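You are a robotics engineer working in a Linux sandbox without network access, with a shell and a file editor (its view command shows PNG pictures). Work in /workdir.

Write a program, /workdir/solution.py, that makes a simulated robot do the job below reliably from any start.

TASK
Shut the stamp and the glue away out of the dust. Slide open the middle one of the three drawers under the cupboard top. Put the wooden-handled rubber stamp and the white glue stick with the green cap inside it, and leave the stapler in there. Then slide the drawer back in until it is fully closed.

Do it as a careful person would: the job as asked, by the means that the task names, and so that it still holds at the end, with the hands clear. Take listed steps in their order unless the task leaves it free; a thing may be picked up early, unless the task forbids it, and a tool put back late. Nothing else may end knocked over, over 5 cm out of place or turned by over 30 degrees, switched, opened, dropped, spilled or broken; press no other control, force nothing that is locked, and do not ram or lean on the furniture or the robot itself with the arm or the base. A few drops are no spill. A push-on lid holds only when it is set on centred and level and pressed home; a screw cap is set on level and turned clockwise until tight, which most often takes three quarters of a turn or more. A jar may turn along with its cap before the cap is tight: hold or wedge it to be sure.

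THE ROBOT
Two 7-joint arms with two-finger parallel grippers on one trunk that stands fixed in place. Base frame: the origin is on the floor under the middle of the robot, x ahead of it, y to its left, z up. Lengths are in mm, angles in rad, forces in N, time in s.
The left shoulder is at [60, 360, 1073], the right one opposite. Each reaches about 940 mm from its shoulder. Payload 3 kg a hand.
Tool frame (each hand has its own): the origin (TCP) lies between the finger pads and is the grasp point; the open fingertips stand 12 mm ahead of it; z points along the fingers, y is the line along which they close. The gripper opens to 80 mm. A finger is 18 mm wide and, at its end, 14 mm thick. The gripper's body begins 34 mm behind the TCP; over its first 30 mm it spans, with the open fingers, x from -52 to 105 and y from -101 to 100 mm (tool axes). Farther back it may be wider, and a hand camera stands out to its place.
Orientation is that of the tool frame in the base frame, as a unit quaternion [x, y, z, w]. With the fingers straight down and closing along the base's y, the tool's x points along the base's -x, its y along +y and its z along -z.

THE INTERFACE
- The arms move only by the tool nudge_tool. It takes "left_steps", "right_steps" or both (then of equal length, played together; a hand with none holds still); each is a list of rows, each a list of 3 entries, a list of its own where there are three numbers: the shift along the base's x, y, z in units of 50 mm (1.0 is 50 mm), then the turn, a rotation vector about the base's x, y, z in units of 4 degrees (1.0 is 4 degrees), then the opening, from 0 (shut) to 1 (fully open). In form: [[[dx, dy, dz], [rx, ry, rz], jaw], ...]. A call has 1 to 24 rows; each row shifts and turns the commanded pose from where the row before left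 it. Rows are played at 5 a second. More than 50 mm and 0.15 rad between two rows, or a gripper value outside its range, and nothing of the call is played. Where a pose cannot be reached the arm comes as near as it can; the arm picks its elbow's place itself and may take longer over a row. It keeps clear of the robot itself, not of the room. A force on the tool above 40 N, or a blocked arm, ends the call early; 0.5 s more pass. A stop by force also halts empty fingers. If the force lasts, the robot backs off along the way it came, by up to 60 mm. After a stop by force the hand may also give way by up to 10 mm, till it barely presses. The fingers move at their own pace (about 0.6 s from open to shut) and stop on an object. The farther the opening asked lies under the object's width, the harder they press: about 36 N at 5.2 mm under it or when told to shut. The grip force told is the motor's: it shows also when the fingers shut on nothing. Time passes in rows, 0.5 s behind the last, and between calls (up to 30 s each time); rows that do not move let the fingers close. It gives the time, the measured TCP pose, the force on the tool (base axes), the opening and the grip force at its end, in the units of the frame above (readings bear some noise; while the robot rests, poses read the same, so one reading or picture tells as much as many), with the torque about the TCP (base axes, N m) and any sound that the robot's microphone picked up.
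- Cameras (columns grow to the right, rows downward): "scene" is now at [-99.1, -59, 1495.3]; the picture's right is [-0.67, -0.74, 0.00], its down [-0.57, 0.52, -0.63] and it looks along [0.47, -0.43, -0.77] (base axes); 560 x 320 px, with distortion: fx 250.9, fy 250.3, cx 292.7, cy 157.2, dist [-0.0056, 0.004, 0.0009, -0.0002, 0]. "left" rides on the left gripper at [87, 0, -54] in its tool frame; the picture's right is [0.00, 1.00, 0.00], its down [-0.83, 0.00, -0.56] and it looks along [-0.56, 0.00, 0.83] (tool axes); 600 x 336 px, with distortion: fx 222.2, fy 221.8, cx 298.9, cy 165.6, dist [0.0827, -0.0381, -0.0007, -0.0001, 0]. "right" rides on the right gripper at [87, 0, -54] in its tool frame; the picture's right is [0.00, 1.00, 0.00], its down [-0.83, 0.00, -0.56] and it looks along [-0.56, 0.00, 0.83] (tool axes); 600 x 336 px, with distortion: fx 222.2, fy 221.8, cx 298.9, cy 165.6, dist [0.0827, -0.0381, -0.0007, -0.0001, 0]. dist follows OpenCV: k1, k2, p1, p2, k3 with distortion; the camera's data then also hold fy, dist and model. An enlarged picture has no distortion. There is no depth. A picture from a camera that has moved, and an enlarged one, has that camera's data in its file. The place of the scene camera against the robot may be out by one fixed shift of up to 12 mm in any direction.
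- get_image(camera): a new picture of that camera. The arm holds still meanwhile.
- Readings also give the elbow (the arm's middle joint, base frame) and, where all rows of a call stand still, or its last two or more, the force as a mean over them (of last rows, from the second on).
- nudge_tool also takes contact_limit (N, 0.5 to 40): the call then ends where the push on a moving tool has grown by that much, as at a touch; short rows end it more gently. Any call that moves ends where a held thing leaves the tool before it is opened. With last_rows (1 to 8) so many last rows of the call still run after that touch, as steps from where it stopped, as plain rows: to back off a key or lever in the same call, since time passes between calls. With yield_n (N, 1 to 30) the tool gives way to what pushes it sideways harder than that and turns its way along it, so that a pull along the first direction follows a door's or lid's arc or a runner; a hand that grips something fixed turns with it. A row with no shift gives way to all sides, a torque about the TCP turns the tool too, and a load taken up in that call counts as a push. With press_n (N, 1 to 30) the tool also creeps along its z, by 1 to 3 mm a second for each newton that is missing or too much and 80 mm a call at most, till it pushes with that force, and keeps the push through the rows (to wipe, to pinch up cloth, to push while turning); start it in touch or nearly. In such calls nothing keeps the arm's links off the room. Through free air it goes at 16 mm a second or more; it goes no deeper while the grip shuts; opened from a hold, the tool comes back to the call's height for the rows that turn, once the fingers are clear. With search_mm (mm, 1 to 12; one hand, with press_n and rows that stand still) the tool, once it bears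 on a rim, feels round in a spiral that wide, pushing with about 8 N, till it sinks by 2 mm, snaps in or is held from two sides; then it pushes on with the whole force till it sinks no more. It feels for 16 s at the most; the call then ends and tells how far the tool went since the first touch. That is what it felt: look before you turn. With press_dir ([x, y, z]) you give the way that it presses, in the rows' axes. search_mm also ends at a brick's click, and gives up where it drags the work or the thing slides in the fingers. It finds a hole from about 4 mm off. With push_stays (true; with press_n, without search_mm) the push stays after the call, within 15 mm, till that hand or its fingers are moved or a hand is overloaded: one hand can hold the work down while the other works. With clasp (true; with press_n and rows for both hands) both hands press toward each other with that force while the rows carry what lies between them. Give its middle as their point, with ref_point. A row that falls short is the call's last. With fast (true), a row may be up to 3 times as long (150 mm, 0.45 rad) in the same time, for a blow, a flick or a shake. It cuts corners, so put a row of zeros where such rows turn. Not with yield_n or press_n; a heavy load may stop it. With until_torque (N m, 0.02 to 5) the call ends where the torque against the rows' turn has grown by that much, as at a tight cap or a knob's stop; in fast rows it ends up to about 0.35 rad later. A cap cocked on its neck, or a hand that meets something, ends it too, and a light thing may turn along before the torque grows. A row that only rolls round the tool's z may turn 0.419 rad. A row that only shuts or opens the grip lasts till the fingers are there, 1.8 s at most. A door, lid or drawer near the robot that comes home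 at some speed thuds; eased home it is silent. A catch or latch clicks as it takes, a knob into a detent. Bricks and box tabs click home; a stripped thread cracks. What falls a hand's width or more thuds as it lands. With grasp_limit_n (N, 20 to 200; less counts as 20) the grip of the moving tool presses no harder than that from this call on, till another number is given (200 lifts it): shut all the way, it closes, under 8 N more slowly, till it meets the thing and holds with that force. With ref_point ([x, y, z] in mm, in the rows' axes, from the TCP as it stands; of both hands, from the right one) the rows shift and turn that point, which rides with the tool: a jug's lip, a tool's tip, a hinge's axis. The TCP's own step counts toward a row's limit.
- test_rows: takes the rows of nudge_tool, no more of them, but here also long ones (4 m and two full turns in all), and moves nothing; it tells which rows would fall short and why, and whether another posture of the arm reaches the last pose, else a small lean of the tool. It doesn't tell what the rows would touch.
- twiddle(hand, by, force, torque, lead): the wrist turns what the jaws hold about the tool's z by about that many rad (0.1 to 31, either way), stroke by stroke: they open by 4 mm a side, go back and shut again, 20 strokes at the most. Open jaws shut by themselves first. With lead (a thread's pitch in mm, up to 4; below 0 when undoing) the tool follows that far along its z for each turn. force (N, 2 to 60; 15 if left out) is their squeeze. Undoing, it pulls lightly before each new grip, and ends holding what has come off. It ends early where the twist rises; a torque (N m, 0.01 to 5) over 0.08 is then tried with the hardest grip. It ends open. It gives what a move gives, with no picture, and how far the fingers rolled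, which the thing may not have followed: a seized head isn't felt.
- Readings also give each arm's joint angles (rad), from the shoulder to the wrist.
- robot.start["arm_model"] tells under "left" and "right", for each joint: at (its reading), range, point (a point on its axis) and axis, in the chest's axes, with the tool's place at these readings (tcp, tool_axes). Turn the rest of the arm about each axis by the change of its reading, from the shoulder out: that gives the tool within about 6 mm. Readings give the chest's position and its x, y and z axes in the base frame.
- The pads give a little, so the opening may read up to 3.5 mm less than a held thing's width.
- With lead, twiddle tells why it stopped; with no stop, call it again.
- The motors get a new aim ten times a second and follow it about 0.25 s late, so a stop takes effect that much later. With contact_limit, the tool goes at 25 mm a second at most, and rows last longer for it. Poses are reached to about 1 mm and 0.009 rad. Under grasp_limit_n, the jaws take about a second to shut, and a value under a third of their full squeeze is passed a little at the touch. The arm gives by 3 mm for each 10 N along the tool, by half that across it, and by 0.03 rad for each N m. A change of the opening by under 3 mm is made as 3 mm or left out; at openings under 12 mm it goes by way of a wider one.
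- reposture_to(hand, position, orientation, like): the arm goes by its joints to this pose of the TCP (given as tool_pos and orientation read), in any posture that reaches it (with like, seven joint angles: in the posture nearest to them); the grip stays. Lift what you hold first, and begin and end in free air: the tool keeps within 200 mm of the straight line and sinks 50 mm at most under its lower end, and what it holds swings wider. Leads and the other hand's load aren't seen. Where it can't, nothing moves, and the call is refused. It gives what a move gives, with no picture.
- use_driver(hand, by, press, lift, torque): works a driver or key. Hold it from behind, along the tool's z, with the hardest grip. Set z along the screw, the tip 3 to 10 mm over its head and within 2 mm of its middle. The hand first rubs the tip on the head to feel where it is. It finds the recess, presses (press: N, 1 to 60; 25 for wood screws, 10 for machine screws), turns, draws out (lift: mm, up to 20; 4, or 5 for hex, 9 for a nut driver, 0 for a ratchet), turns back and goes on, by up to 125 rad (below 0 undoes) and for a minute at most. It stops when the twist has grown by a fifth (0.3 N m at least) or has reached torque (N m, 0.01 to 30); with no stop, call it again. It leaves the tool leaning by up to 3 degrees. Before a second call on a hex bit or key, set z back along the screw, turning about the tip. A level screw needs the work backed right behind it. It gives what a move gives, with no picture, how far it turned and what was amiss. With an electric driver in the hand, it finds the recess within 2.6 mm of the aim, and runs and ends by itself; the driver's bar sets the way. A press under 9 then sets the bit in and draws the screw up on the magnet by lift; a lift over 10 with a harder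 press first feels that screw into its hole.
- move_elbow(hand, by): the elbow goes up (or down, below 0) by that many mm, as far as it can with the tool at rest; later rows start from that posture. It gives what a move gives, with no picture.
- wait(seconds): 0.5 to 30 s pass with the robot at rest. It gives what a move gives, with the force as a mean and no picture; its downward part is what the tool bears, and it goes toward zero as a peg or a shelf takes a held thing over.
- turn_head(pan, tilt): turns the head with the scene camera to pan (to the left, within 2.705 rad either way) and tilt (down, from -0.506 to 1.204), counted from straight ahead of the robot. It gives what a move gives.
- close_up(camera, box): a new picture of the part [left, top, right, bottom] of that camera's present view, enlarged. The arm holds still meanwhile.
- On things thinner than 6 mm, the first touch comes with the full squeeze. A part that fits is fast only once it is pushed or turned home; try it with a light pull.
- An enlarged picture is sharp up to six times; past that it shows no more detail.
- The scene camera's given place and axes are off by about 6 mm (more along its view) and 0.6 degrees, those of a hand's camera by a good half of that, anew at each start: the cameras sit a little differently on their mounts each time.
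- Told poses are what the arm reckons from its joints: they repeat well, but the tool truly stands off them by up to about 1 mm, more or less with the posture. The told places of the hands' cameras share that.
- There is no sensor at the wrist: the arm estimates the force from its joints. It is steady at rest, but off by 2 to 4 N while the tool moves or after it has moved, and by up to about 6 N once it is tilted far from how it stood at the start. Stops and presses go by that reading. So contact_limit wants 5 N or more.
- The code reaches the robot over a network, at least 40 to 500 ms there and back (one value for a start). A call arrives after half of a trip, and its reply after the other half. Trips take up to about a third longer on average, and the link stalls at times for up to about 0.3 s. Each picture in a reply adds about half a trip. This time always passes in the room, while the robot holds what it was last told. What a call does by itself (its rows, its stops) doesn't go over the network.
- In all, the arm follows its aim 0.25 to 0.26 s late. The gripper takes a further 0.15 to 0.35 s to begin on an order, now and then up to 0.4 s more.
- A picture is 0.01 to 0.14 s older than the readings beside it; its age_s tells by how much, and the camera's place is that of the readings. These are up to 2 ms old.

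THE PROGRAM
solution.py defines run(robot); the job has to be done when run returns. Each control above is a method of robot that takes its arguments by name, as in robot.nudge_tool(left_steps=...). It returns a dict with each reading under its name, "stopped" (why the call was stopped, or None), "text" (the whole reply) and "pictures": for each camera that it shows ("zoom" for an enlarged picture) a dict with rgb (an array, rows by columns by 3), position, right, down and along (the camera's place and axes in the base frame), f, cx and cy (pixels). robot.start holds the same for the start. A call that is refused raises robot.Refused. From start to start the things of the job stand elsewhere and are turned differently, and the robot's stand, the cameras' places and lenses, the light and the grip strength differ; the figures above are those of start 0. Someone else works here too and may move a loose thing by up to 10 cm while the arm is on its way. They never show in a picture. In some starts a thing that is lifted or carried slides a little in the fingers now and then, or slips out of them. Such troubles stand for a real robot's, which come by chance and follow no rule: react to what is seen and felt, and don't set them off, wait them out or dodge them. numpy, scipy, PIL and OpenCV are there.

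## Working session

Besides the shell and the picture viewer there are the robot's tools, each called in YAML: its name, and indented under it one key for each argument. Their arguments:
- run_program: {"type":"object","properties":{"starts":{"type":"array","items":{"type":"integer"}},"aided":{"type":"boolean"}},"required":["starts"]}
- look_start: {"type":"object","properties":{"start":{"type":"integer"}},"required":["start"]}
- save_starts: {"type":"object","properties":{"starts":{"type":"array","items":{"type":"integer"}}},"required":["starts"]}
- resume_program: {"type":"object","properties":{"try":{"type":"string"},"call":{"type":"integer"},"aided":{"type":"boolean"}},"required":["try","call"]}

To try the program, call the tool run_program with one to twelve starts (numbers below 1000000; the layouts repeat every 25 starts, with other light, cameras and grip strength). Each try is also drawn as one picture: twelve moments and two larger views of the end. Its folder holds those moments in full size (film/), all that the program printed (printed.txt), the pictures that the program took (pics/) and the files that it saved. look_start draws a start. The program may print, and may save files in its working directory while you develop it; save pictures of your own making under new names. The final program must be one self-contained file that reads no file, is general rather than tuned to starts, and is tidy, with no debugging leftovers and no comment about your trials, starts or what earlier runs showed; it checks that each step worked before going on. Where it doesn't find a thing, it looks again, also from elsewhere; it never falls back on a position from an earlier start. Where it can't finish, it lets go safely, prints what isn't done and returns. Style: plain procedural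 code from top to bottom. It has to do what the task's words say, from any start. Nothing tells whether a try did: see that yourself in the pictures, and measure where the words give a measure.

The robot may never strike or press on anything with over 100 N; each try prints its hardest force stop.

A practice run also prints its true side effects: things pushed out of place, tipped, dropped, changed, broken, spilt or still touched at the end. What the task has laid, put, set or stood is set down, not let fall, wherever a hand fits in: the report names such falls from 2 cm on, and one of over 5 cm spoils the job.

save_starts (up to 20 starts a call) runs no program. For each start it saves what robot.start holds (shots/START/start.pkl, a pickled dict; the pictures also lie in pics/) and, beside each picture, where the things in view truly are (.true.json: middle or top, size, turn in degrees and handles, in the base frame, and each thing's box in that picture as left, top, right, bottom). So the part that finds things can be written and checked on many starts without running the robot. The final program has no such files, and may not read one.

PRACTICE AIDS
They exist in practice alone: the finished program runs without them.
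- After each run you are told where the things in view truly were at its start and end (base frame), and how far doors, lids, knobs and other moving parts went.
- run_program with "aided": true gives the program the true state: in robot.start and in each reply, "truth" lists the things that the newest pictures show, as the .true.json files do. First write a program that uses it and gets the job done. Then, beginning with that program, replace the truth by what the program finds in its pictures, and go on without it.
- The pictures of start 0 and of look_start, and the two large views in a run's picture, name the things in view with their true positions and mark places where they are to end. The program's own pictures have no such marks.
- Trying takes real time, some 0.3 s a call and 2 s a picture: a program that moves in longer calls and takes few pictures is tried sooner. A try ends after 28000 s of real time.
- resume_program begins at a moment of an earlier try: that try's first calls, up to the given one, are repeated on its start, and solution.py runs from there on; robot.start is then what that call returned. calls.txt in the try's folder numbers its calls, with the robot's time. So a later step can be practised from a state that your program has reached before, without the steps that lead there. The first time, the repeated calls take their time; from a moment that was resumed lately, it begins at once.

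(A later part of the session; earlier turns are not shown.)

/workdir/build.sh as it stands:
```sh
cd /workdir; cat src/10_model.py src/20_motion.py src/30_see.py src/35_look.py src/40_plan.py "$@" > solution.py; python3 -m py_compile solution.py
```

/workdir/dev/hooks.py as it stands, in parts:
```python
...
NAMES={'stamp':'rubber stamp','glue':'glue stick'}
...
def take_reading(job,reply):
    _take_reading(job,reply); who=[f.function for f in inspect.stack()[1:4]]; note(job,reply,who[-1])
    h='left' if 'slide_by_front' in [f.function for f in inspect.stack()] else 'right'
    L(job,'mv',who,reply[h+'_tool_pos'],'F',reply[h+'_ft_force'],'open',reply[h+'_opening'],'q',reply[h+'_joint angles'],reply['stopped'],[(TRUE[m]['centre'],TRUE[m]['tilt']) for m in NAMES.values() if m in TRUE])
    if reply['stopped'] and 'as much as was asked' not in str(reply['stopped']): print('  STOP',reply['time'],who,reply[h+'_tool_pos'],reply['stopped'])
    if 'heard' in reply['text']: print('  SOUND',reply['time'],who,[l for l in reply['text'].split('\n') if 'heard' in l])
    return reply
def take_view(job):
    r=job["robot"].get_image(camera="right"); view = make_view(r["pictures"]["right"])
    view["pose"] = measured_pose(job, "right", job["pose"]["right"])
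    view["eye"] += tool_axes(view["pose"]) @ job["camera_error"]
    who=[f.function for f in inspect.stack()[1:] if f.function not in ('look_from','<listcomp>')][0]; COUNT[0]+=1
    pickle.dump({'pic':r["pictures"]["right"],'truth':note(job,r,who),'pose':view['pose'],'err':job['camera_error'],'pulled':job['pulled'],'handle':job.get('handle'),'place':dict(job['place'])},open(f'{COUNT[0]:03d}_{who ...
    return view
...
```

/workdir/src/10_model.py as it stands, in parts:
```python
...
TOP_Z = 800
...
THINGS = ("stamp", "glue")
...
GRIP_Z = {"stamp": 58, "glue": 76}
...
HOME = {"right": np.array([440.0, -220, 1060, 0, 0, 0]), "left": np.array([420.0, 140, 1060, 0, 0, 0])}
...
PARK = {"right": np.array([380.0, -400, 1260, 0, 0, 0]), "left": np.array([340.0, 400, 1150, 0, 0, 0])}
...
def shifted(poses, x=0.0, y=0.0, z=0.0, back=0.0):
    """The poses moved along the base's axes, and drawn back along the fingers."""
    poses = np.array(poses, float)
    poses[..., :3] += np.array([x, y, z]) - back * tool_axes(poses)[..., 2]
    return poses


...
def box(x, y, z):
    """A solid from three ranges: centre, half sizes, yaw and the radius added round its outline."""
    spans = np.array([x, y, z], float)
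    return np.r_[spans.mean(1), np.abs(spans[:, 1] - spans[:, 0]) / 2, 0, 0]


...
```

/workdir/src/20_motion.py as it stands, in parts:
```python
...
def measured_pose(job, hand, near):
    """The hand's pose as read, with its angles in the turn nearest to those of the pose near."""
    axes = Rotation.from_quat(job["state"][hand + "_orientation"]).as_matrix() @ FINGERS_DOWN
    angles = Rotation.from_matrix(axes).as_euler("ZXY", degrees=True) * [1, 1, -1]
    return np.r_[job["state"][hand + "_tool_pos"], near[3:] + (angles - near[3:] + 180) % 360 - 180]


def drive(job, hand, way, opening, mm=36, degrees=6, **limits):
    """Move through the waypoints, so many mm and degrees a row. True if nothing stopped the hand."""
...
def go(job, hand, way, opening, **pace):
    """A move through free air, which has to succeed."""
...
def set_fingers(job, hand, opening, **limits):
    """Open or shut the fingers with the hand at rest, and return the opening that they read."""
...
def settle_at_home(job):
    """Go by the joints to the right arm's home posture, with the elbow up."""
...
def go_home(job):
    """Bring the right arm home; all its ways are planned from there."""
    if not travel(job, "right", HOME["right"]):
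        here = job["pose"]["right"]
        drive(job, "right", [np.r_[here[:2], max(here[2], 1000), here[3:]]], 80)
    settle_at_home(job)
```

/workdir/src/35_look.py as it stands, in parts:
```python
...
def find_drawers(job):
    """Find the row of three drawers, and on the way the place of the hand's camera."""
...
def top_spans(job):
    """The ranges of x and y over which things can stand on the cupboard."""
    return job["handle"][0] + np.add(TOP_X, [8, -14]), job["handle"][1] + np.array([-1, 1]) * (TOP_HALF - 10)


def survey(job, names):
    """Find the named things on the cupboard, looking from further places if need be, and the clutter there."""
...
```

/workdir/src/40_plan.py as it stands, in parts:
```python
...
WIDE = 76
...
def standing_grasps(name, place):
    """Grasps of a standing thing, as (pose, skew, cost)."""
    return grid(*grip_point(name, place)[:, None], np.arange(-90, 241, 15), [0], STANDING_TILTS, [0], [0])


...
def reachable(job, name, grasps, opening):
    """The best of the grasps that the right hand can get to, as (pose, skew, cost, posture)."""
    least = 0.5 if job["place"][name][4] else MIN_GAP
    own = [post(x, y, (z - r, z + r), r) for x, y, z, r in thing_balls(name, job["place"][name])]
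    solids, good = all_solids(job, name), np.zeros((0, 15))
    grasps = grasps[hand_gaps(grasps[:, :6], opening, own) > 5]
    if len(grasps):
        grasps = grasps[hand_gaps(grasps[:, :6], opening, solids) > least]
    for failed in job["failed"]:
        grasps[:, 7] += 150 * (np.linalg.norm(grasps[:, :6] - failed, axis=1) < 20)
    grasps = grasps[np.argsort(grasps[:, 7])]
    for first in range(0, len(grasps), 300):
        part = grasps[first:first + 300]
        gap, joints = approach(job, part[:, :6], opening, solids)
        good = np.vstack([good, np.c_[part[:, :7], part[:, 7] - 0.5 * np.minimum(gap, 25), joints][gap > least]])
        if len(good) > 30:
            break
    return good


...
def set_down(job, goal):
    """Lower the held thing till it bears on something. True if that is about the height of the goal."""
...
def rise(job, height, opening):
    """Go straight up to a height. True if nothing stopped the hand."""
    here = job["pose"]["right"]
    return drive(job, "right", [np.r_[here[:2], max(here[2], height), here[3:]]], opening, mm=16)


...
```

```bash
cd /workdir; awk '$1>=110 && $1<=275' runs/017_start44/log.txt | grep -v "go'\|settle\|clutter\|still" | sed -e "s/'q'.*//; s/ q \[[^]]*\]//; s/stopped in row/row/; s/; the commanded.*one//" | cut -c1-250; echo; awk '$1>=185 && $1<=240' runs/017_start27/log.txt | grep -v "go'\|settle\|clutter\|still" | sed -e "s/ q \[[^]]*\]//; s/stopped in row/row/; s/; the commanded.*one//" | cut -c1-250
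```

```text
112 mv ['drive', 'pick_up', 'g'] [745.8, -102.0, 916.3] F [-2.0, 0.8, 0.3] open 75.9 None [([797.0, -161.0, 839.0], 0), ([745.0, -101.0, 848.0], 0)]
115 mv ['drive', 'pick_up', 'g'] [745.2, -101.6, 877.0] F [-1.0, 0.7, 0.0] open 75.9 None [([797.0, -161.0, 839.0], 0), ([745.0, -101.0, 848.0], 0)]
117 mv ['set_fingers', 'pick_up', 'g'] [745.2, -101.6, 877.1] F [-1.1, 0.7, 0.2] open 24.0 None [([797.0, -161.0, 839.0], 0), ([745.0, -101.0, 849.0], 0)]
117 pick glue True 24.0
118 mv ['drive', 'rise', 'move_thing'] [744.6, -101.2, 934.7] F [-1.1, -0.3, -2.2] open 0.0 row 4 (right hand): the held thing left the tool [([797.0, -161.0, 839.0], 0), ([746.0, -100.0, 849.0], 0)]
120 mv ['set_fingers', 'move_thing', 'fill_drawer'] [744.7, -101.2, 934.7] F [-1.0, -0.4, -2.3] open 0.0 None [([797.0, -161.0, 839.0], 0), ([746.0, -100.0, 848.0], 0)]
121 mv ['drive', 'rise', 'move_thing'] [744.8, -101.2, 980.2] F [-1.0, 1.5, -2.3] open 0.0 None [([797.0, -161.0, 839.0], 0), ([746.0, -100.0, 848.0], 0)]
139 search survey stamp [ 795.8 -163.1  800.   100.     0. ] 0.47 0.47 0.23 0.07 err [-1.2 -2.1  0. ] 12 tilt 0
139 search survey glue [ 745.8 -101.5  800.     0.     0. ] 0.95 1.00 0.88 0.92 err [-0.2 -1.5  0.5] -58 tilt 0
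145 plan glue ([746.0, -102.0, 876.0, -45.0, 0.0, 0.0], [428.0, -205.0, 725.0, -75.0, 0.0, 0.0], 4, 76)
153 mv ['drive', 'pick_up', 'g'] [746.2, -102.2, 915.9] F [-1.1, 1.6, 0.4] open 75.9 None [([797.0, -161.0, 839.0], 0), ([746.0, -100.0, 848.0], 0)]
156 mv ['drive', 'pick_up', 'g'] [746.4, -100.9, 875.8] F [-1.1, 1.6, -0.3] open 75.9 None [([797.0, -161.0, 839.0], 0), ([746.0, -100.0, 848.0], 0)]
158 mv ['set_fingers', 'pick_up', 'g'] [746.5, -100.9, 876.1] F [-1.2, 1.6, -0.4] open 23.8 None [([797.0, -161.0, 839.0], 0), ([745.0, -100.0, 849.0], 0)]
158 pick glue True 23.8
160 mv ['drive', 'rise', 'move_thing'] [746.2, -101.2, 980.9] F [-0.4, 0.7, -1.9] open 23.1 None [([797.0, -161.0, 839.0], 0), ([746.0, -100.0, 922.0], 1)]
164 mv ['drive', 'move_thing', 'fill_drawer'] [428.0, -205.2, 980.3] F [-0.6, 1.7, -1.2] open 23.1 None [([797.0, -161.0, 839.0], 0), ([427.0, -204.0, 921.0], 1)]
165 mv ['drive', 'set_down', 'g'] [428.3, -204.9, 906.5] F [-1.4, 1.8, 0.5] open 0.0 row 5 (right hand): the held thing left the tool [([797.0, -161.0, 839.0], 0), ([412.0, -196.0, 664.0], 92)]
165 down False 181.5
167 mv ['set_fingers', 'move_thing', 'fill_drawer'] [428.4, -205.0, 906.6] F [-1.3, 1.8, 0.2] open 0.0 None [([797.0, -161.0, 839.0], 0), ([420.0, -194.0, 662.0], 90)]
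168 mv ['drive', 'rise', 'move_thing'] [427.7, -204.9, 980.4] F [-2.2, 0.1, -1.8] open 0.0 None [([797.0, -161.0, 839.0], 0), ([420.0, -194.0, 662.0], 90)]
178 search look_in_drawer glue [ 467.4 -205.9  661.   257.    90. ] 1.02 0.94 err [ 0.2 -1.  -1. ] -1 tilt 90
178 stapler [ 436.4 -148.2    0. ] [438.0, -145.0, 665.0]
192 search survey stamp [ 798.6 -163.1  800.   268.     0. ] 0.52 0.62 0.57 0.54 err [ 1.6 -2.1  0. ] 0 tilt 0
197 plan stamp ([799.0, -163.0, 858.0, 180.0, 0.0, -20.0], [428.0, -89.0, 707.0, -75.0, 0.0, -20.0], 4, 76)
210 mv ['drive', 'pick_up', 'g'] [784.1, -163.2, 897.5] F [-2.5, 2.1, -0.9] open 75.9 None [([797.0, -161.0, 839.0], 0), ([420.0, -194.0, 662.0], 90)]
213 mv ['drive', 'pick_up', 'g'] [797.6, -163.1, 859.5] F [-2.6, 2.3, -1.2] open 75.9 None [([797.0, -161.0, 839.0], 0), ([420.0, -194.0, 662.0], 90)]
215 mv ['set_fingers', 'pick_up', 'g'] [797.5, -163.3, 859.5] F [-2.5, 2.4, -1.1] open 30.1 None [([797.0, -163.0, 839.0], 0), ([420.0, -194.0, 662.0], 90)]
215 pick stamp True 30.1
217 mv ['drive', 'rise', 'move_thing'] [797.5, -163.5, 964.1] F [-1.6, 1.0, -1.3] open 30.1 None [([797.0, -163.0, 944.0], 0), ([420.0, -194.0, 662.0], 90)]
220 mv ['drive', 'move_thing', 'fill_drawer'] [697.5, -144.0, 964.2] F [-1.4, 0.1, -1.6] open 0.0 row 12 (right hand): the held thing left the tool [([726.0, -93.0, 816.0], 91), ([420.0, -194.0, 662.0], 90)]
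222 mv ['set_fingers', 'move_thing', 'fill_drawer'] [697.6, -144.0, 964.2] F [-1.0, 1.0, 0.2] open 0.0 None [([726.0, -92.0, 816.0], 89), ([420.0, -194.0, 662.0], 90)]
223 mv ['drive', 'rise', 'move_thing'] [697.6, -144.0, 964.2] F [-1.1, 1.1, 0.3] open 0.0 None [([726.0, -92.0, 816.0], 89), ([420.0, -194.0, 662.0], 90)]
240 search survey stamp [ 748.8 -126.3  815.   214.    90. ] 0.32 0.49 0.66 0.73 err [ 1. -2. -1.] 1 tilt 89
245 plan stamp ([716.0, -78.0, 818.0, 94.0, 0.0, -16.0], [787.0, -127.0, 818.0, 100.0, 0.0, -16.0], 4, 66)
254 mv ['drive', 'pick_up', 'g'] [715.5, -66.9, 857.2] F [-1.5, 1.0, 0.0] open 75.9 None [([726.0, -92.0, 816.0], 89), ([420.0, -194.0, 662.0], 90)]
256 mv ['set_fingers', 'pick_up', 'g'] [715.4, -67.0, 856.8] F [-0.9, 1.2, -0.2] open 65.8 None [([726.0, -92.0, 816.0], 89), ([420.0, -194.0, 662.0], 90)]
258 mv ['drive', 'pick_up', 'g'] [716.5, -77.4, 818.5] F [-1.2, 1.2, -1.1] open 65.8 None [([726.0, -92.0, 816.0], 89), ([420.0, -194.0, 662.0], 90)]
260 mv ['set_fingers', 'pick_up', 'g'] [716.5, -77.6, 818.6] F [-1.4, 1.1, -0.9] open 29.3 None [([724.0, -97.0, 816.0], 89), ([420.0, -194.0, 662.0], 90)]
260 pick stamp True 29.3
262 mv ['drive', 'rise', 'move_thing'] [716.4, -77.1, 921.7] F [-0.3, 1.1, -1.1] open 0.0 row 7 (right hand): the held thing left the tool [([761.0, -169.0, 816.0], 89), ([420.0, -194.0, 662.0], 90)]
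264 mv ['set_fingers', 'move_thing', 'fill_drawer'] [716.5, -77.1, 921.6] F [-1.5, 0.9, -0.5] open 0.0 None [([761.0, -169.0, 816.0], 89), ([420.0, -194.0, 662.0], 90)]
264 mv ['drive', 'rise', 'move_thing'] [716.2, -77.3, 922.8] F [-1.8, 1.2, -1.5] open 0.0 None [([761.0, -169.0, 816.0], 89), ([420.0, -194.0, 662.0], 90)]

190 mv ['drive', 'pick_up', 'g'] [900.9, -107.3, 885.7] F [-2.7, 2.0, -0.4] open 75.8 None [([930.0, -108.0, 839.0], 0), ([478.0, -188.0, 697.0], 0)]
194 mv ['drive', 'pick_up', 'g'] [928.9, -104.8, 857.3] F [-0.8, 2.6, 0.8] open 75.8 None [([930.0, -108.0, 839.0], 0), ([478.0, -188.0, 697.0], 0)]
196 mv ['set_fingers', 'pick_up', 'g'] [928.9, -105.1, 856.3] F [0.2, -0.3, 1.5] open 30.0 None [([930.0, -105.0, 839.0], 0), ([478.0, -188.0, 697.0], 0)]
196 pick stamp True 30.0
199 mv ['drive', 'rise', 'move_thing'] [929.0, -105.2, 961.1] F [-3.2, 1.1, 1.0] open 0.0 row 7 (right hand): the held thing left the tool [([970.0, -127.0, 846.0], 20), ([478.0, -188.0, 697.0], 0)]
200 mv ['set_fingers', 'move_thing', 'fill_drawer'] [929.0, -105.2, 960.9] F [-3.3, 1.1, 0.9] open 0.0 row 1 (right hand): the held thing left the tool [([994.0, -120.0, 839.0], 0), ([478.0, -188.0, 697.0], 0)]
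201 mv ['drive', 'rise', 'move_thing'] [929.0, -105.3, 963.2] F [-2.8, 2.0, 0.5] open 0.0 None [([994.0, -120.0, 839.0], 0), ([478.0, -188.0, 697.0], 0)]
224 search survey stamp [ 991.9 -121.8  800.    44.     0. ] 0.60 0.76 0.82 0.70 err [-2.1 -1.8  0. ] -1 tilt 0
230 plan stamp None
```

View /workdir/runs/017_start44/film.png

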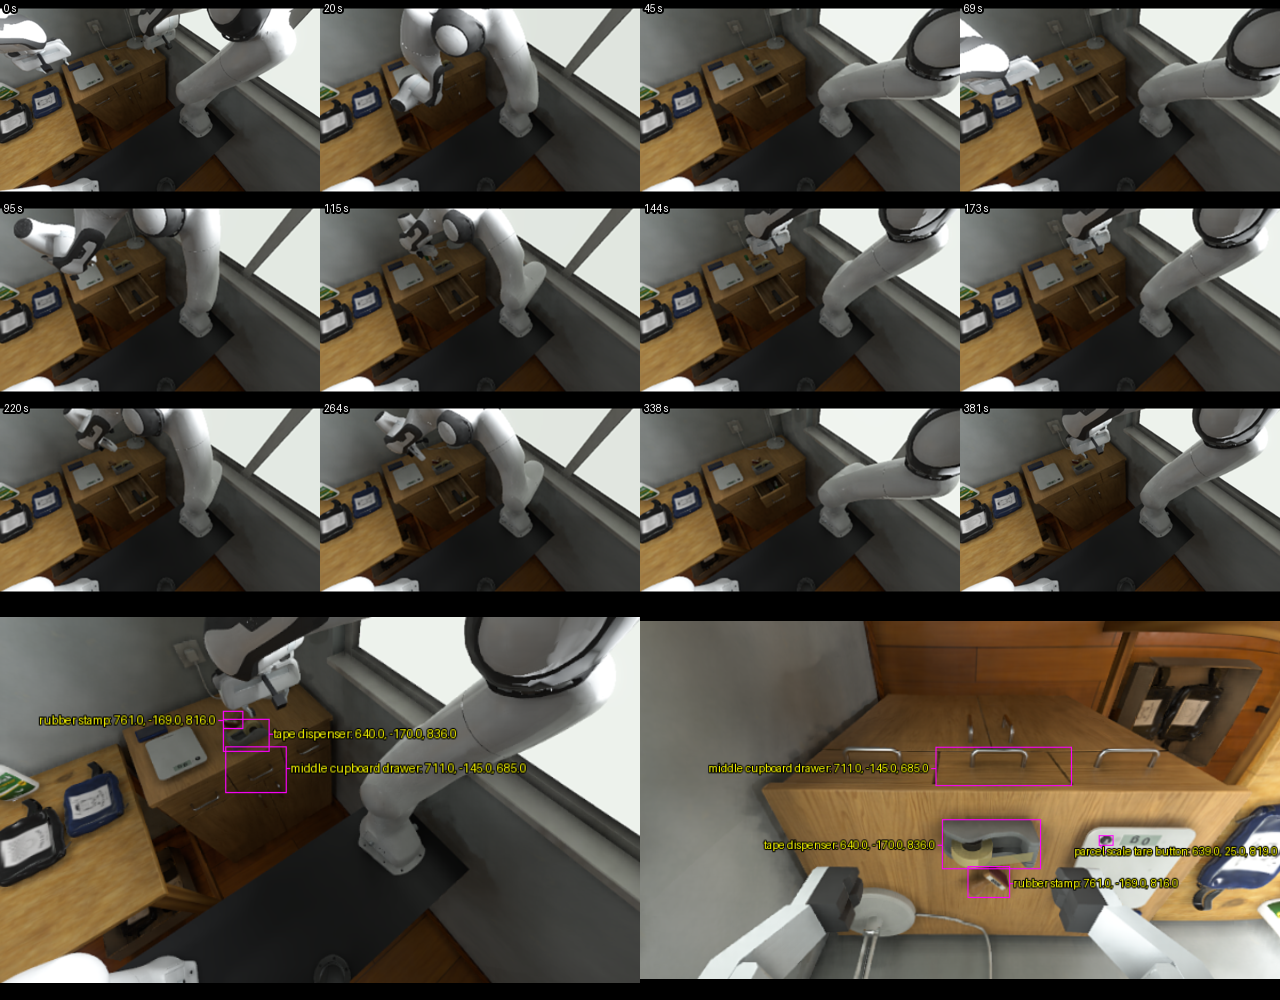

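```bash
cd /workdir; cat > dev/slips.py <<'EOF'
import re,glob,sys,numpy as np,ast
for f in sorted(sum([glob.glob(f'/workdir/runs/{a}_start*/log.txt') for a in sys.argv[1:]],[])):
    out=[];prev=None;name=None
    for l in open(f):
        m=re.match(r"(\d+) mv (\[.*?\]) (\[.*?\]) F (\[.*?\]) open (\S+) q \[.*?\] (.*) (\[\(.*\)\])",l)
        if m:
            t=int(m[1]);who=m[2];p=np.array(ast.literal_eval(m[3]));th=ast.literal_eval(m[7]);o=float(m[5])
            if name and len(th)==2:
                c,tilt=th[name=='glue'];d=np.array(c)-p
                if 'left the tool' in m[6]: out.append(f'OUT@{t-t0}s,z{p[2]:.0f}');name=None
                elif 'set_fingers' in who: name=None
                elif abs(d[2]-d0[2])>2.5 or abs(tilt-tilt0)>4: out.append(f"slid{d[2]-d0[2]:.0f}/tilt{tilt-tilt0}@{t-t0}s o{o}");d0=d;tilt0=tilt
            prev=(t,p,th)
        elif ' pick ' in l and 'True' in l:
            name=l.split()[2];t0,p,th=prev;c,tilt0=th[(name=='glue')*(len(th)-1)];d0=np.array(c)-p;out.append('|'+name[0].upper())
    print(f.split('/')[-2],*out)
EOF
python3 dev/slips.py 015 016 017; ls runs | cut -d_ -f1 | uniq -c | tr '\n' ' '; grep -il "left the tool" runs/0*/printed.txt runs/0*/log.txt 2>/dev/null
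```

```text
015_start0 |G |S
015_start1 |S |G
015_start9 |S |G
016_start27 |G OUT@2s,z966 |S slid-3/tilt0@3s o30.0 |S
016_start28 |G |S
016_start35 |S |G
016_start36 |G |S
016_start37 |G |S |S
016_start38 |G |S
016_start39 |S |G
016_start40 |G |S
016_start41 |G |S
016_start42 |G |S OUT@2s,z943
016_start43 |G |S
016_start44 |G OUT@3s,z981 |S |G |G |G slid-22/tilt-55@8s o23.8 slid-3/tilt-34@12s o23.8 |G
017_start27 |G |S OUT@3s,z961
017_start42 |G |S |S
017_start44 |G OUT@1s,z935 |G slid-32/tilt1@2s o23.1 OUT@7s,z906 |S OUT@5s,z964 |S OUT@2s,z922
      1 002       1 003       1 004       1 005       1 006       1 007       1 008       1 009       2 010       1 011       6 012      10 013       8 014       3 015      12 016       3 017 runs/012_start2/printed.txt
runs/014_start4/printed.txt
runs/016_start27/printed.txt
runs/016_start42/printed.txt
runs/016_start44/printed.txt
runs/017_start27/printed.txt
runs/017_start44/printed.txt
runs/016_start27/log.txt
runs/016_start42/log.txt
runs/016_start44/log.txt
runs/017_start27/log.txt
runs/017_start44/log.txt
```

```bash
cd /workdir; ls runs/017_start44/pics | head -20 | tr '\n' ' '; ls runs/017_start44/pics | wc -l; sed -n 60,85p runs/017_start44/calls.txt | cut -c1-160; cat runs/012_start2/printed.txt runs/014_start4/printed.txt | grep -i -B2 -A2 "left the tool" | cut -c1-200
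```

```text
000_left.json 000_left.png 000_right.json 000_right.png 000_scene.json 000_scene.png 006_right.json 006_right.png 008_right.json 008_right.png 009_right.json 009_right.png 045_right.json 045_right.png 047_right.json 047_right.png 052_right.json 052_right.png 055_right.json 055_right.png 90
60 127.4 s nudge_tool
61 128.2 s reposture_to
62 129.9 s nudge_tool
63 130.1 s get_image
64 132.3 s nudge_tool
65 132.4 s get_image
66 136.2 s nudge_tool
67 136.4 s get_image
68 139.4 s nudge_tool
69 139.5 s get_image
70 143.9 s nudge_tool
71 145.0 s reposture_to
72 149.8 s nudge_tool
73 149.9 s get_image
74 153.2 s nudge_tool
75 153.4 s get_image
76 156.1 s nudge_tool
77 158.2 s nudge_tool
78 160.2 s nudge_tool
79 163.8 s nudge_tool
80 165.4 s nudge_tool
81 166.8 s nudge_tool
82 168.5 s nudge_tool
83 172.2 s nudge_tool
84 173.4 s reposture_to
85 175.5 s nudge_tool
plan glue [ 881. -237.  876.   15.    0.   10.] [ 478. -187.  725.   75.    0.   10.] 19.0 59.66020965576172 0
  grip 23.9
  STOP 97.7 right [881.0, -237.0, 976.0, 15.0, 0.0, 10.0] stopped in row 6 (right hand): the held thing left the tool; the commanded pose is now the measured one
  T glue_up 97.7 glue ((880.0, -234.0, 849.0), -37.0, 3)
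  T glue_over 97.7 glue ((881.0, -236.0, 849.0), -37.0, 0)
--
plan glue [775.0, -23.0, 876.0, -75.0, 0.0, -10.0] [428.0, -137.0, -75.0] 19 55
  grip 24.4
  STOP 137.4 right [775.0, -23.0, 976.0, -75.0, 0.0, -10.0] stopped in row 5 (right hand): the held thing left the tool; the commanded pose is now the measured one
  LOST glue [775. -23. 937. -75.  -0. -10.]
plan glue [773.0, -24.0, 876.0, 105.0, 0.0, 10.0] [416.0, -137.0, 105.0] 16 55
```

```bash
cd /workdir; cat > dev/exp_grip.py <<'EOF'

DEEP={'stamp':49,'glue':68}
def run(robot):
    job = {"robot": robot, "state": robot.start, "pose": {}, "pulled": 0, "stapler": None, "clutter": [],
           "place": {}, "carrying": False, "doubted": np.zeros(3), "failed": [], "rests": dict.fromkeys(THINGS, 0)}
    for hand in ("left", "right"):
        job["pose"][hand] = measured_pose(job, hand, np.zeros(6))
    go(job, "left", [PARK["left"]], 80); go(job, "right", [HOME["right"]], 80); settle_at_home(job); find_drawers(job)
    job["clutter"] = [box(*top_spans(job), (TOP_Z, TOP_Z + 100))]
    survey(job,list(THINGS)); GRIP_Z.update(DEEP); job['carrying']=True
    for name in THINGS:
        go_home(job)
        good=reachable(job,name,standing_grasps(name,job['place'][name]),WIDE)
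        if not len(good): print('no grasp',name); continue
        g=good[(good[:,7]+np.abs(good[:,5])).argmin(),:6]; print('\n',name,g)
        go(job,'right',[shifted(g,back=95,z=40),shifted(g,back=95)],WIDE)
        for i in range(5):
            a=TRUE[NAMES[name]]
            if a['tilt']>10 or np.linalg.norm(np.subtract(a['centre'][:2],g[:2]))>25: print('gone',a['centre'],a['tilt']); break
            g[:2]=a['centre'][:2]
            go(job,'right',[shifted(g,back=40)],WIDE); drive(job,'right',[g],WIDE,mm=10,contact_limit=12)
            o=set_fingers(job,'right',0)
            def st(): 
                a=TRUE[NAMES[name]]; return f"{job['state']['right_opening']}/{np.subtract(a['centre'],job['state']['right_tool_pos']).round().astype(int).tolist()}/{a['tilt']}"
            out=[st()]
            if i==0: take_view(job)
            ok=rise(job,g[2]+105,0); out.append(st())
            if ok:
                take_view(job)
                ok=drive(job,'right',[shifted(g,z=105,x=-30,y=20),shifted(g,z=105,y=30),shifted(g,z=105)],0,mm=6); out.append(st())
            print(*out,end=' ')
            if ok: set_down(job,g)
            set_fingers(job,'right',WIDE); rise(job,g[2]+50,WIDE); take_reading(job,robot.wait(seconds=1)); print()
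        rise(job,1000,WIDE)
EOF
cat dev/hooks.py dev/exp_grip.py | sed -e "s/print('  STOP',reply\['time'\],who,reply\[h+'_tool_pos'\],reply\['stopped'\])/print('  STOP',reply[h+'_tool_pos'][2],reply['stopped'][15:60])/" > /tmp/h.py; sh build.sh /tmp/h.py
```

```text
(no output)
```

run_program:
  starts: [44,4,27]
  aided: true

```text
start 44: the program ran to its end; ended at 126 s after 67 calls; force stops 0; side effects: none; picture: runs/018_start44/film.png
truly, at the start (base frame, mm): middle cupboard drawer middle [711.0, -145.0, 685.0], slid to 0.0 (shut 0.0, open 290.0); rubber stamp middle [797.0, -161.0, 839.0], turned -92.0 degrees; glue stick middle [745.0, -101.0, 848.0], turned 65.0 degrees; parcel scale tare button middle [639.0, 25.0, 819.0], slid to -0.0 (shut 0.0, open 2.0); parcel scale middle [725.0, 80.0, 809.0], turned -90.0 degrees; tape dispenser middle [640.0, -170.0, 836.0], turned -90.0 degrees; left cupboard drawer middle [709.0, 89.0, 685.0], slid to 0.0 (shut 0.0, open 290.0); ink pad middle [900.0, 130.0, 807.0], turned -90.0 degrees; desk lamp middle [781.0, -400.0, 1028.0], turned -90.0 degrees; owl pouch middle [727.0, 386.0, 759.0], its own corners [[614.0, 468.0, 762.0], [609.0, 322.0, 766.0], [649.0, 297.0, 761.0], [914.0, 381.0, 762.0]], 98% lying open; right cupboard drawer middle [709.0, -379.0, 685.0], slid to 0.0 (shut 0.0, open 290.0); desk lamp switch middle [853.0, -447.0, 822.0], slid to -0.0 (shut 0.0, open 2.0)
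truly, at the end (base frame, mm): middle cupboard drawer middle [711.0, -145.0, 685.0], slid to 0.0 (shut 0.0, open 290.0); rubber stamp middle [797.0, -161.0, 839.0], turned -92.0 degrees; glue stick middle [656.0, -73.0, 813.0], turned -99.0 degrees; tape dispenser middle [640.0, -170.0, 836.0], turned -90.0 degrees; parcel scale tare button middle [639.0, 25.0, 819.0], slid to -0.0 (shut 0.0, open 2.0); parcel scale middle [725.0, 80.0, 809.0], turned -90.0 degrees; desk lamp plug middle [992.0, -150.0, 980.0], turned -90.0 degrees; desk lamp cord middle [945.0, -193.0, 837.0]; ink pad middle [900.0, 130.0, 807.0], turned -90.0 degrees; desk lamp middle [781.0, -400.0, 1028.0], turned -90.0 degrees; left cupboard drawer middle [709.0, 89.0, 685.0], slid to 0.0 (shut 0.0, open 290.0); desk lamp switch middle [853.0, -447.0, 822.0], slid to -0.0 (shut 0.0, open 2.0); right cupboard drawer middle [709.0, -379.0, 685.0], slid to 0.0 (shut 0.0, open 290.0)
truly, parts that move: middle cupboard drawer slides from 0 (shut) to 290 (open) mm: 0 at the start, 0 to 0 on the way, 0 at the end; parcel scale tare button slides from 0 (shut) to 2 (open) mm: -0 at the start, -0 to -0 on the way, -0 at the end; left cupboard drawer slides from 0 (shut) to 290 (open) mm: 0 at the start, 0 to 0 on the way, 0 at the end; right cupboard drawer slides from 0 (shut) to 290 (open) mm: 0 at the start, 0 to 0 on the way, 0 at the end; desk lamp switch slides from 0 (shut) to 2 (open) mm: -0 at the start, -0 to -0 on the way, -0 at the end
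no grasp stamp

 glue [ 744.8 -102.8  868.   135.     0.   -45. ]
23.8/[1, 0, -20]/0 23.8/[1, 0, -20]/0 23.8/[0, 0, -20]/0 rest+1; 
23.8/[0, 0, -18]/0 23.8/[0, -1, -19]/0 23.8/[0, 0, -19]/0 rest-0; 
23.8/[0, -1, -19]/0 23.8/[0, 0, -19]/0 23.8/[-1, 0, -19]/0 rest-0; 
  STOP 973.2 16 (right hand): the held thing left the tool
  SOUND 120.0 ['drive', 'run', '<module>'] ['heard: thud']
23.8/[0, 0, -18]/0 23.8/[-1, 0, -19]/0 0.0/[-83, 33, -160]/91 
gone [656.0, -73.0, 813.0] 90

start 4: the program ran to its end; ended at 210 s after 112 calls; force stops 0; side effects: none; picture: runs/018_start4/film.png
truly, at the start (base frame, mm): middle cupboard drawer middle [711.0, -195.0, 685.0], slid to 0.0 (shut 0.0, open 290.0); rubber stamp middle [703.0, -46.0, 839.0], turned -134.0 degrees; glue stick middle [775.0, -23.0, 848.0], turned 41.0 degrees; parcel scale tare button middle [604.0, 54.0, 819.0], slid to -0.0 (shut 0.0, open 2.0); tape dispenser middle [640.0, -220.0, 836.0], turned -90.0 degrees; parcel scale middle [690.0, 109.0, 809.0], turned -90.0 degrees
truly, at the end (base frame, mm): middle cupboard drawer middle [711.0, -195.0, 685.0], slid to 0.0 (shut 0.0, open 290.0); rubber stamp middle [692.0, 23.0, 826.0], turned 180.0 degrees; glue stick middle [780.0, -21.0, 848.0], turned 37.0 degrees; parcel scale middle [690.0, 109.0, 809.0], turned -90.0 degrees; ink pad middle [900.0, 80.0, 807.0], turned -90.0 degrees; parcel scale tare button middle [604.0, 54.0, 819.0], slid to -0.0 (shut 0.0, open 2.0); desk lamp plug middle [992.0, -200.0, 980.0], turned -90.0 degrees; tape dispenser middle [640.0, -220.0, 836.0], turned -90.0 degrees; desk lamp cord middle [945.0, -243.0, 837.0]; left cupboard drawer middle [709.0, 39.0, 685.0], slid to 0.0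 (shut 0.0, open 290.0); owl pouch middle [727.0, 336.0, 759.0], its own corners [[614.0, 418.0, 762.0], [609.0, 272.0, 766.0], [649.0, 247.0, 761.0], [914.0, 331.0, 762.0]], 98% lying open; desk lamp middle [781.0, -450.0, 1028.0], turned -90.0 degrees
truly, parts that move: middle cupboard drawer slides from 0 (shut) to 290 (open) mm: 0 at the start, 0 to 0 on the way, 0 at the end; parcel scale tare button slides from 0 (shut) to 2 (open) mm: -0 at the start, -0 to -0 on the way, -0 at the end; left cupboard drawer slides from 0 (shut) to 290 (open) mm: 0 at the start, 0 to 0 on the way, 0 at the end; right cupboard drawer slides from 0 (shut) to 290 (open) mm: 0 at the start, 0 to 0 on the way, 0 at the end; desk lamp switch slides from 0 (shut) to 2 (open) mm: -0 at the start, -0 to -0 on the way, -0 at the end

 stamp [703.5 -45.6 849.  150.    0.  -53. ]
30.0/[1, -1, -11]/0 30.1/[2, 0, -20]/2 30.1/[2, 0, -21]/2 rest+12; 
29.5/[0, 0, -10]/0 29.5/[0, 0, -10]/0 29.5/[0, 0, -10]/0 rest+0; 
  STOP 954.0 7 (right hand): the held thing left the tool;
29.5/[0, 0, -10]/0 0.0/[9, 73, -112]/67 
gone [692.0, 23.0, 826.0] 71

 glue [775.5 -23.2 868.  -15.    0.   45. ]
  STOP 943.8 6 (right hand): the held thing left the tool;
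23.9/[0, 0, -18]/0 0.0/[0, 0, -96]/0 
23.9/[1, 0, -19]/0 23.9/[0, 0, -20]/0 23.9/[0, 0, -20]/0 rest-0; 
23.9/[0, 0, -18]/0 23.7/[0, 0, -53]/3 23.7/[0, 0, -53]/3 rest+34 FAILED; 
23.9/[0, 0, -19]/0 23.9/[-1, 1, -20]/0 23.9/[-1, 0, -20]/0 rest-0; 
23.9/[1, 0, -19]/0 23.7/[-1, 0, -49]/3 23.7/[-1, 0, -49]/3 rest+30 FAILED;

start 27: the program ran to its end; ended at 173 s after 80 calls; force stops 0; side effects: none; picture: runs/018_start27/film.png
truly, at the start (base frame, mm): middle cupboard drawer middle [761.0, -245.0, 685.0], slid to 0.0 (shut 0.0, open 290.0); rubber stamp middle [930.0, -108.0, 839.0], turned -148.0 degrees; glue stick middle [881.0, -237.0, 848.0], turned -34.0 degrees; parcel scale tare button middle [621.0, -75.0, 819.0], slid to -0.0 (shut 0.0, open 2.0); parcel scale middle [707.0, -20.0, 809.0], turned -90.0 degrees; tape dispenser middle [690.0, -270.0, 836.0], turned -90.0 degrees; desk lamp middle [831.0, -500.0, 1028.0], turned -90.0 degrees; left cupboard drawer middle [759.0, -11.0, 685.0], slid to 0.0 (shut 0.0, open 290.0); right cupboard drawer middle [759.0, -479.0, 685.0], slid to 0.0 (shut 0.0, open 290.0)
truly, at the end (base frame, mm): middle cupboard drawer middle [761.0, -245.0, 685.0], slid to 0.0 (shut 0.0, open 290.0); rubber stamp middle [930.0, -108.0, 839.0], turned -148.0 degrees; glue stick middle [880.0, -236.0, 848.0], turned -35.0 degrees; desk lamp plug middle [1042.0, -250.0, 980.0], turned -90.0 degrees; desk lamp cord middle [995.0, -293.0, 837.0]; tape dispenser middle [690.0, -270.0, 836.0], turned -90.0 degrees; desk lamp middle [831.0, -500.0, 1028.0], turned -90.0 degrees; parcel scale middle [707.0, -20.0, 809.0], turned -90.0 degrees; ink pad middle [950.0, 30.0, 807.0], turned -90.0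 degrees; parcel scale tare button middle [621.0, -75.0, 819.0], slid to -0.0 (shut 0.0, open 2.0); desk lamp switch middle [903.0, -547.0, 822.0], slid to -0.0 (shut 0.0, open 2.0); left cupboard drawer middle [759.0, -11.0, 685.0], slid to 0.0 (shut 0.0, open 290.0); right cupboard drawer middle [759.0, -479.0, 685.0], slid to 0.0 (shut 0.0, open 290.0)
truly, parts that move: middle cupboard drawer slides from 0 (shut) to 290 (open) mm: 0 at the start, 0 to 0 on the way, 0 at the end; parcel scale tare button slides from 0 (shut) to 2 (open) mm: -0 at the start, -0 to -0 on the way, -0 at the end; left cupboard drawer slides from 0 (shut) to 290 (open) mm: 0 at the start, 0 to 0 on the way, 0 at the end; right cupboard drawer slides from 0 (shut) to 290 (open) mm: 0 at the start, 0 to 0 on the way, 0 at the end; desk lamp switch slides from 0 (shut) to 2 (open) mm: -0 at the start, -0 to -0 on the way, -0 at the end
no grasp stamp

 glue [ 879.7 -238.   868.   120.     0.   -45. ]
23.7/[0, 0, -19]/0 23.7/[-1, 1, -44]/0 23.7/[-1, 1, -44]/0 rest+24; 
23.7/[0, 0, -19]/0 23.7/[0, 0, -19]/0 23.7/[0, 0, -19]/0 rest-0; 
23.7/[0, -1, -18]/0 23.7/[1, -1, -19]/0 23.7/[0, -1, -19]/0 rest-1; 
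23.7/[0, -1, -19]/0 23.7/[0, 0, -19]/0 23.7/[0, -1, -20]/0 rest-0; 
23.7/[0, 0, -18]/0 23.7/[0, -1, -18]/0 23.7/[0, 0, -18]/0 rest-1;
```

```bash
cd /workdir; sed -i 's/hand_gaps(grasps\[:, :6\], opening, own) > 5/hand_gaps(grasps[:, :6], opening, own) > 3.5/' src/40_plan.py; sed -i "s/for i in range(5)/for i in range(9 if name=='stamp' else 5)/; s/>25: print/>45: print/" dev/exp_grip.py
cat dev/hooks.py dev/exp_grip.py | sed -e "s/print('  STOP',reply\['time'\],who,reply\[h+'_tool_pos'\],reply\['stopped'\])/print('  STOP',reply[h+'_tool_pos'][2],reply['stopped'][15:60])/" > /tmp/h.py; sh build.sh /tmp/h.py
```

```text
(no output)
```

run_program:
  starts: [44,4]
  aided: true

```text
start 44: the program ran to its end; ended at 379 s after 182 calls; force stops 0; side effects: none; picture: runs/019_start44/film.png
truly, at the start (base frame, mm): middle cupboard drawer middle [711.0, -145.0, 685.0], slid to 0.0 (shut 0.0, open 290.0); rubber stamp middle [797.0, -161.0, 839.0], turned -92.0 degrees; glue stick middle [745.0, -101.0, 848.0], turned 65.0 degrees; parcel scale tare button middle [639.0, 25.0, 819.0], slid to -0.0 (shut 0.0, open 2.0); parcel scale middle [725.0, 80.0, 809.0], turned -90.0 degrees; tape dispenser middle [640.0, -170.0, 836.0], turned -90.0 degrees; left cupboard drawer middle [709.0, 89.0, 685.0], slid to 0.0 (shut 0.0, open 290.0); ink pad middle [900.0, 130.0, 807.0], turned -90.0 degrees; desk lamp middle [781.0, -400.0, 1028.0], turned -90.0 degrees; owl pouch middle [727.0, 386.0, 759.0], its own corners [[614.0, 468.0, 762.0], [609.0, 322.0, 766.0], [649.0, 297.0, 761.0], [914.0, 381.0, 762.0]], 98% lying open; right cupboard drawer middle [709.0, -379.0, 685.0], slid to 0.0 (shut 0.0, open 290.0); desk lamp switch middle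 [853.0, -447.0, 822.0], slid to -0.0 (shut 0.0, open 2.0)
truly, at the end (base frame, mm): middle cupboard drawer middle [711.0, -145.0, 685.0], slid to 0.0 (shut 0.0, open 290.0); rubber stamp middle [789.0, -155.0, 839.0], turned -97.0 degrees; glue stick middle [745.0, -99.0, 848.0], turned 66.0 degrees; tape dispenser middle [640.0, -170.0, 836.0], turned -90.0 degrees; parcel scale tare button middle [639.0, 25.0, 819.0], slid to -0.0 (shut 0.0, open 2.0); desk lamp plug middle [992.0, -150.0, 980.0], turned -90.0 degrees; parcel scale middle [725.0, 80.0, 809.0], turned -90.0 degrees; desk lamp cord middle [945.0, -193.0, 837.0]; desk lamp middle [781.0, -400.0, 1028.0], turned -90.0 degrees; ink pad middle [900.0, 130.0, 807.0], turned -90.0 degrees; left cupboard drawer middle [709.0, 89.0, 685.0], slid to 0.0 (shut 0.0, open 290.0); desk lamp switch middle [853.0, -447.0, 822.0], slid to -0.0 (shut 0.0, open 2.0); right cupboard drawer middle [709.0, -379.0, 685.0], slid to 0.0 (shut 0.0, open 290.0)
truly, parts that move: middle cupboard drawer slides from 0 (shut) to 290 (open) mm: 0 at the start, 0 to 0 on the way, 0 at the end; parcel scale tare button slides from 0 (shut) to 2 (open) mm: -0 at the start, -0 to -0 on the way, -0 at the end; left cupboard drawer slides from 0 (shut) to 290 (open) mm: 0 at the start, 0 to 0 on the way, 0 at the end; right cupboard drawer slides from 0 (shut) to 290 (open) mm: 0 at the start, 0 to 0 on the way, 0 at the end; desk lamp switch slides from 0 (shut) to 2 (open) mm: -0 at the start, -0 to -0 on the way, -0 at the end

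 stamp [ 797.5 -161.8  849.   -90.     0.     0. ]
26.8/[0, 0, -10]/1 26.8/[0, 0, -10]/1 26.8/[0, 0, -10]/1 rest-1; 
26.8/[0, 1, -10]/1 26.6/[0, 1, -9]/1 26.6/[0, 2, -10]/1 rest-1; 
27.3/[0, 0, -10]/1 27.1/[0, 0, -10]/1 27.1/[0, 1, -10]/1 rest-0; 
26.8/[0, 0, -10]/1 26.8/[1, 0, -10]/1 26.6/[0, 0, -10]/1 rest-1; 
27.1/[1, 1, -10]/1 26.8/[0, 1, -10]/1 26.8/[0, 1, -10]/1 rest-1; 
26.8/[0, 0, -10]/1 26.8/[0, -1, -9]/1 26.6/[0, 0, -10]/1 rest-1; 
27.1/[0, 0, -11]/1 27.1/[0, 1, -10]/1 26.8/[0, 0, -10]/1 rest-0; 
27.1/[0, 0, -10]/0 27.1/[0, 0, -10]/0 26.8/[0, 0, -10]/0 rest-0; 
27.1/[0, 0, -10]/1 26.8/[0, 1, -10]/1 26.8/[0, 1, -10]/1 rest-0; 

 glue [ 745.1 -103.   868.   -30.     0.     0. ]
24.0/[0, 0, -19]/0 24.0/[1, 0, -20]/0 24.0/[0, 0, -20]/0 rest+0; 
24.0/[1, 0, -19]/0 24.0/[1, 0, -19]/0 24.0/[0, 0, -19]/0 rest-0; 
24.0/[0, 0, -19]/0 24.0/[0, 0, -19]/0 24.0/[0, -1, -19]/0 rest-0; 
24.0/[0, 0, -18]/0 24.0/[0, 0, -18]/0 24.0/[0, -1, -19]/0 rest-1; 
24.0/[0, 0, -19]/0 24.0/[0, -1, -19]/0 24.0/[0, 0, -20]/0 rest+0;

start 4: the program ran to its end; ended at 375 s after 182 calls; force stops 0; side effects: none; picture: runs/019_start4/film.png
truly, at the start (base frame, mm): middle cupboard drawer middle [711.0, -195.0, 685.0], slid to 0.0 (shut 0.0, open 290.0); rubber stamp middle [703.0, -46.0, 839.0], turned -134.0 degrees; glue stick middle [775.0, -23.0, 848.0], turned 41.0 degrees; parcel scale tare button middle [604.0, 54.0, 819.0], slid to -0.0 (shut 0.0, open 2.0); tape dispenser middle [640.0, -220.0, 836.0], turned -90.0 degrees; parcel scale middle [690.0, 109.0, 809.0], turned -90.0 degrees
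truly, at the end (base frame, mm): middle cupboard drawer middle [711.0, -195.0, 685.0], slid to 0.0 (shut 0.0, open 290.0); rubber stamp middle [702.0, -40.0, 839.0], turned -130.0 degrees; glue stick middle [774.0, -21.0, 848.0], turned 39.0 degrees; parcel scale middle [690.0, 109.0, 809.0], turned -90.0 degrees; ink pad middle [900.0, 80.0, 807.0], turned -90.0 degrees; parcel scale tare button middle [604.0, 54.0, 819.0], slid to -0.0 (shut 0.0, open 2.0); desk lamp plug middle [992.0, -200.0, 980.0], turned -90.0 degrees; tape dispenser middle [640.0, -220.0, 836.0], turned -90.0 degrees; desk lamp cord middle [945.0, -243.0, 837.0]; left cupboard drawer middle [709.0, 39.0, 685.0], slid to 0.0 (shut 0.0, open 290.0); owl pouch middle [727.0, 336.0, 759.0], its own corners [[614.0, 418.0, 762.0], [609.0, 272.0, 766.0], [649.0, 247.0, 761.0], [914.0, 331.0, 762.0]], 98% lying open; desk lamp middle [781.0, -450.0, 1028.0], turned -90.0 degrees
truly, parts that move: middle cupboard drawer slides from 0 (shut) to 290 (open) mm: 0 at the start, 0 to 0 on the way, 0 at the end; parcel scale tare button slides from 0 (shut) to 2 (open) mm: -0 at the start, -0 to -0 on the way, -0 at the end; left cupboard drawer slides from 0 (shut) to 290 (open) mm: 0 at the start, 0 to 0 on the way, 0 at the end; right cupboard drawer slides from 0 (shut) to 290 (open) mm: 0 at the start, 0 to 0 on the way, 0 at the end; desk lamp switch slides from 0 (shut) to 2 (open) mm: -0 at the start, -0 to -0 on the way, -0 at the end

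 stamp [703.2 -45.6 849.   60.    0.    0. ]
27.2/[0, 1, -10]/0 27.2/[1, 0, -10]/0 27.0/[0, 1, -10]/0 rest-0; 
27.2/[0, 1, -10]/0 27.0/[0, 0, -10]/0 27.0/[1, 1, -10]/0 rest-1; 
27.2/[1, 0, -10]/1 27.2/[1, 1, -10]/1 27.2/[0, 0, -10]/1 rest-0; 
27.2/[1, 0, -10]/0 27.2/[0, 0, -10]/0 27.0/[0, 0, -10]/0 rest-0; 
27.2/[0, 0, -10]/1 27.2/[0, 0, -10]/1 27.0/[0, 0, -10]/1 rest-0; 
27.0/[0, 0, -10]/0 27.0/[0, -1, -10]/0 26.9/[0, 0, -9]/0 rest-0; 
26.7/[0, 1, -10]/0 26.7/[0, 1, -10]/0 26.7/[1, 1, -10]/0 rest-1; 
27.2/[0, 1, -10]/0 27.2/[0, 1, -10]/0 27.0/[1, 1, -10]/0 rest-0; 
26.7/[0, -1, -9]/0 26.7/[0, 0, -10]/0 26.6/[0, -1, -10]/0 rest-1; 

 glue [775.2 -23.6 868.  -15.    0.   38. ]
24.1/[0, 0, -19]/0 24.1/[0, 0, -20]/0 24.1/[0, 0, -19]/0 rest+0; 
24.1/[-1, 0, -19]/0 24.1/[0, 1, -19]/0 23.9/[-1, 0, -19]/0 rest-0; 
23.9/[0, 0, -19]/0 23.9/[0, 0, -19]/0 23.9/[0, 0, -20]/0 rest+0; 
23.9/[0, 0, -19]/0 23.9/[0, 0, -19]/0 23.9/[0, 0, -19]/0 rest-0; 
23.9/[1, 0, -19]/0 23.9/[1, 0, -20]/0 23.9/[1, 0, -20]/0 rest-0;
```

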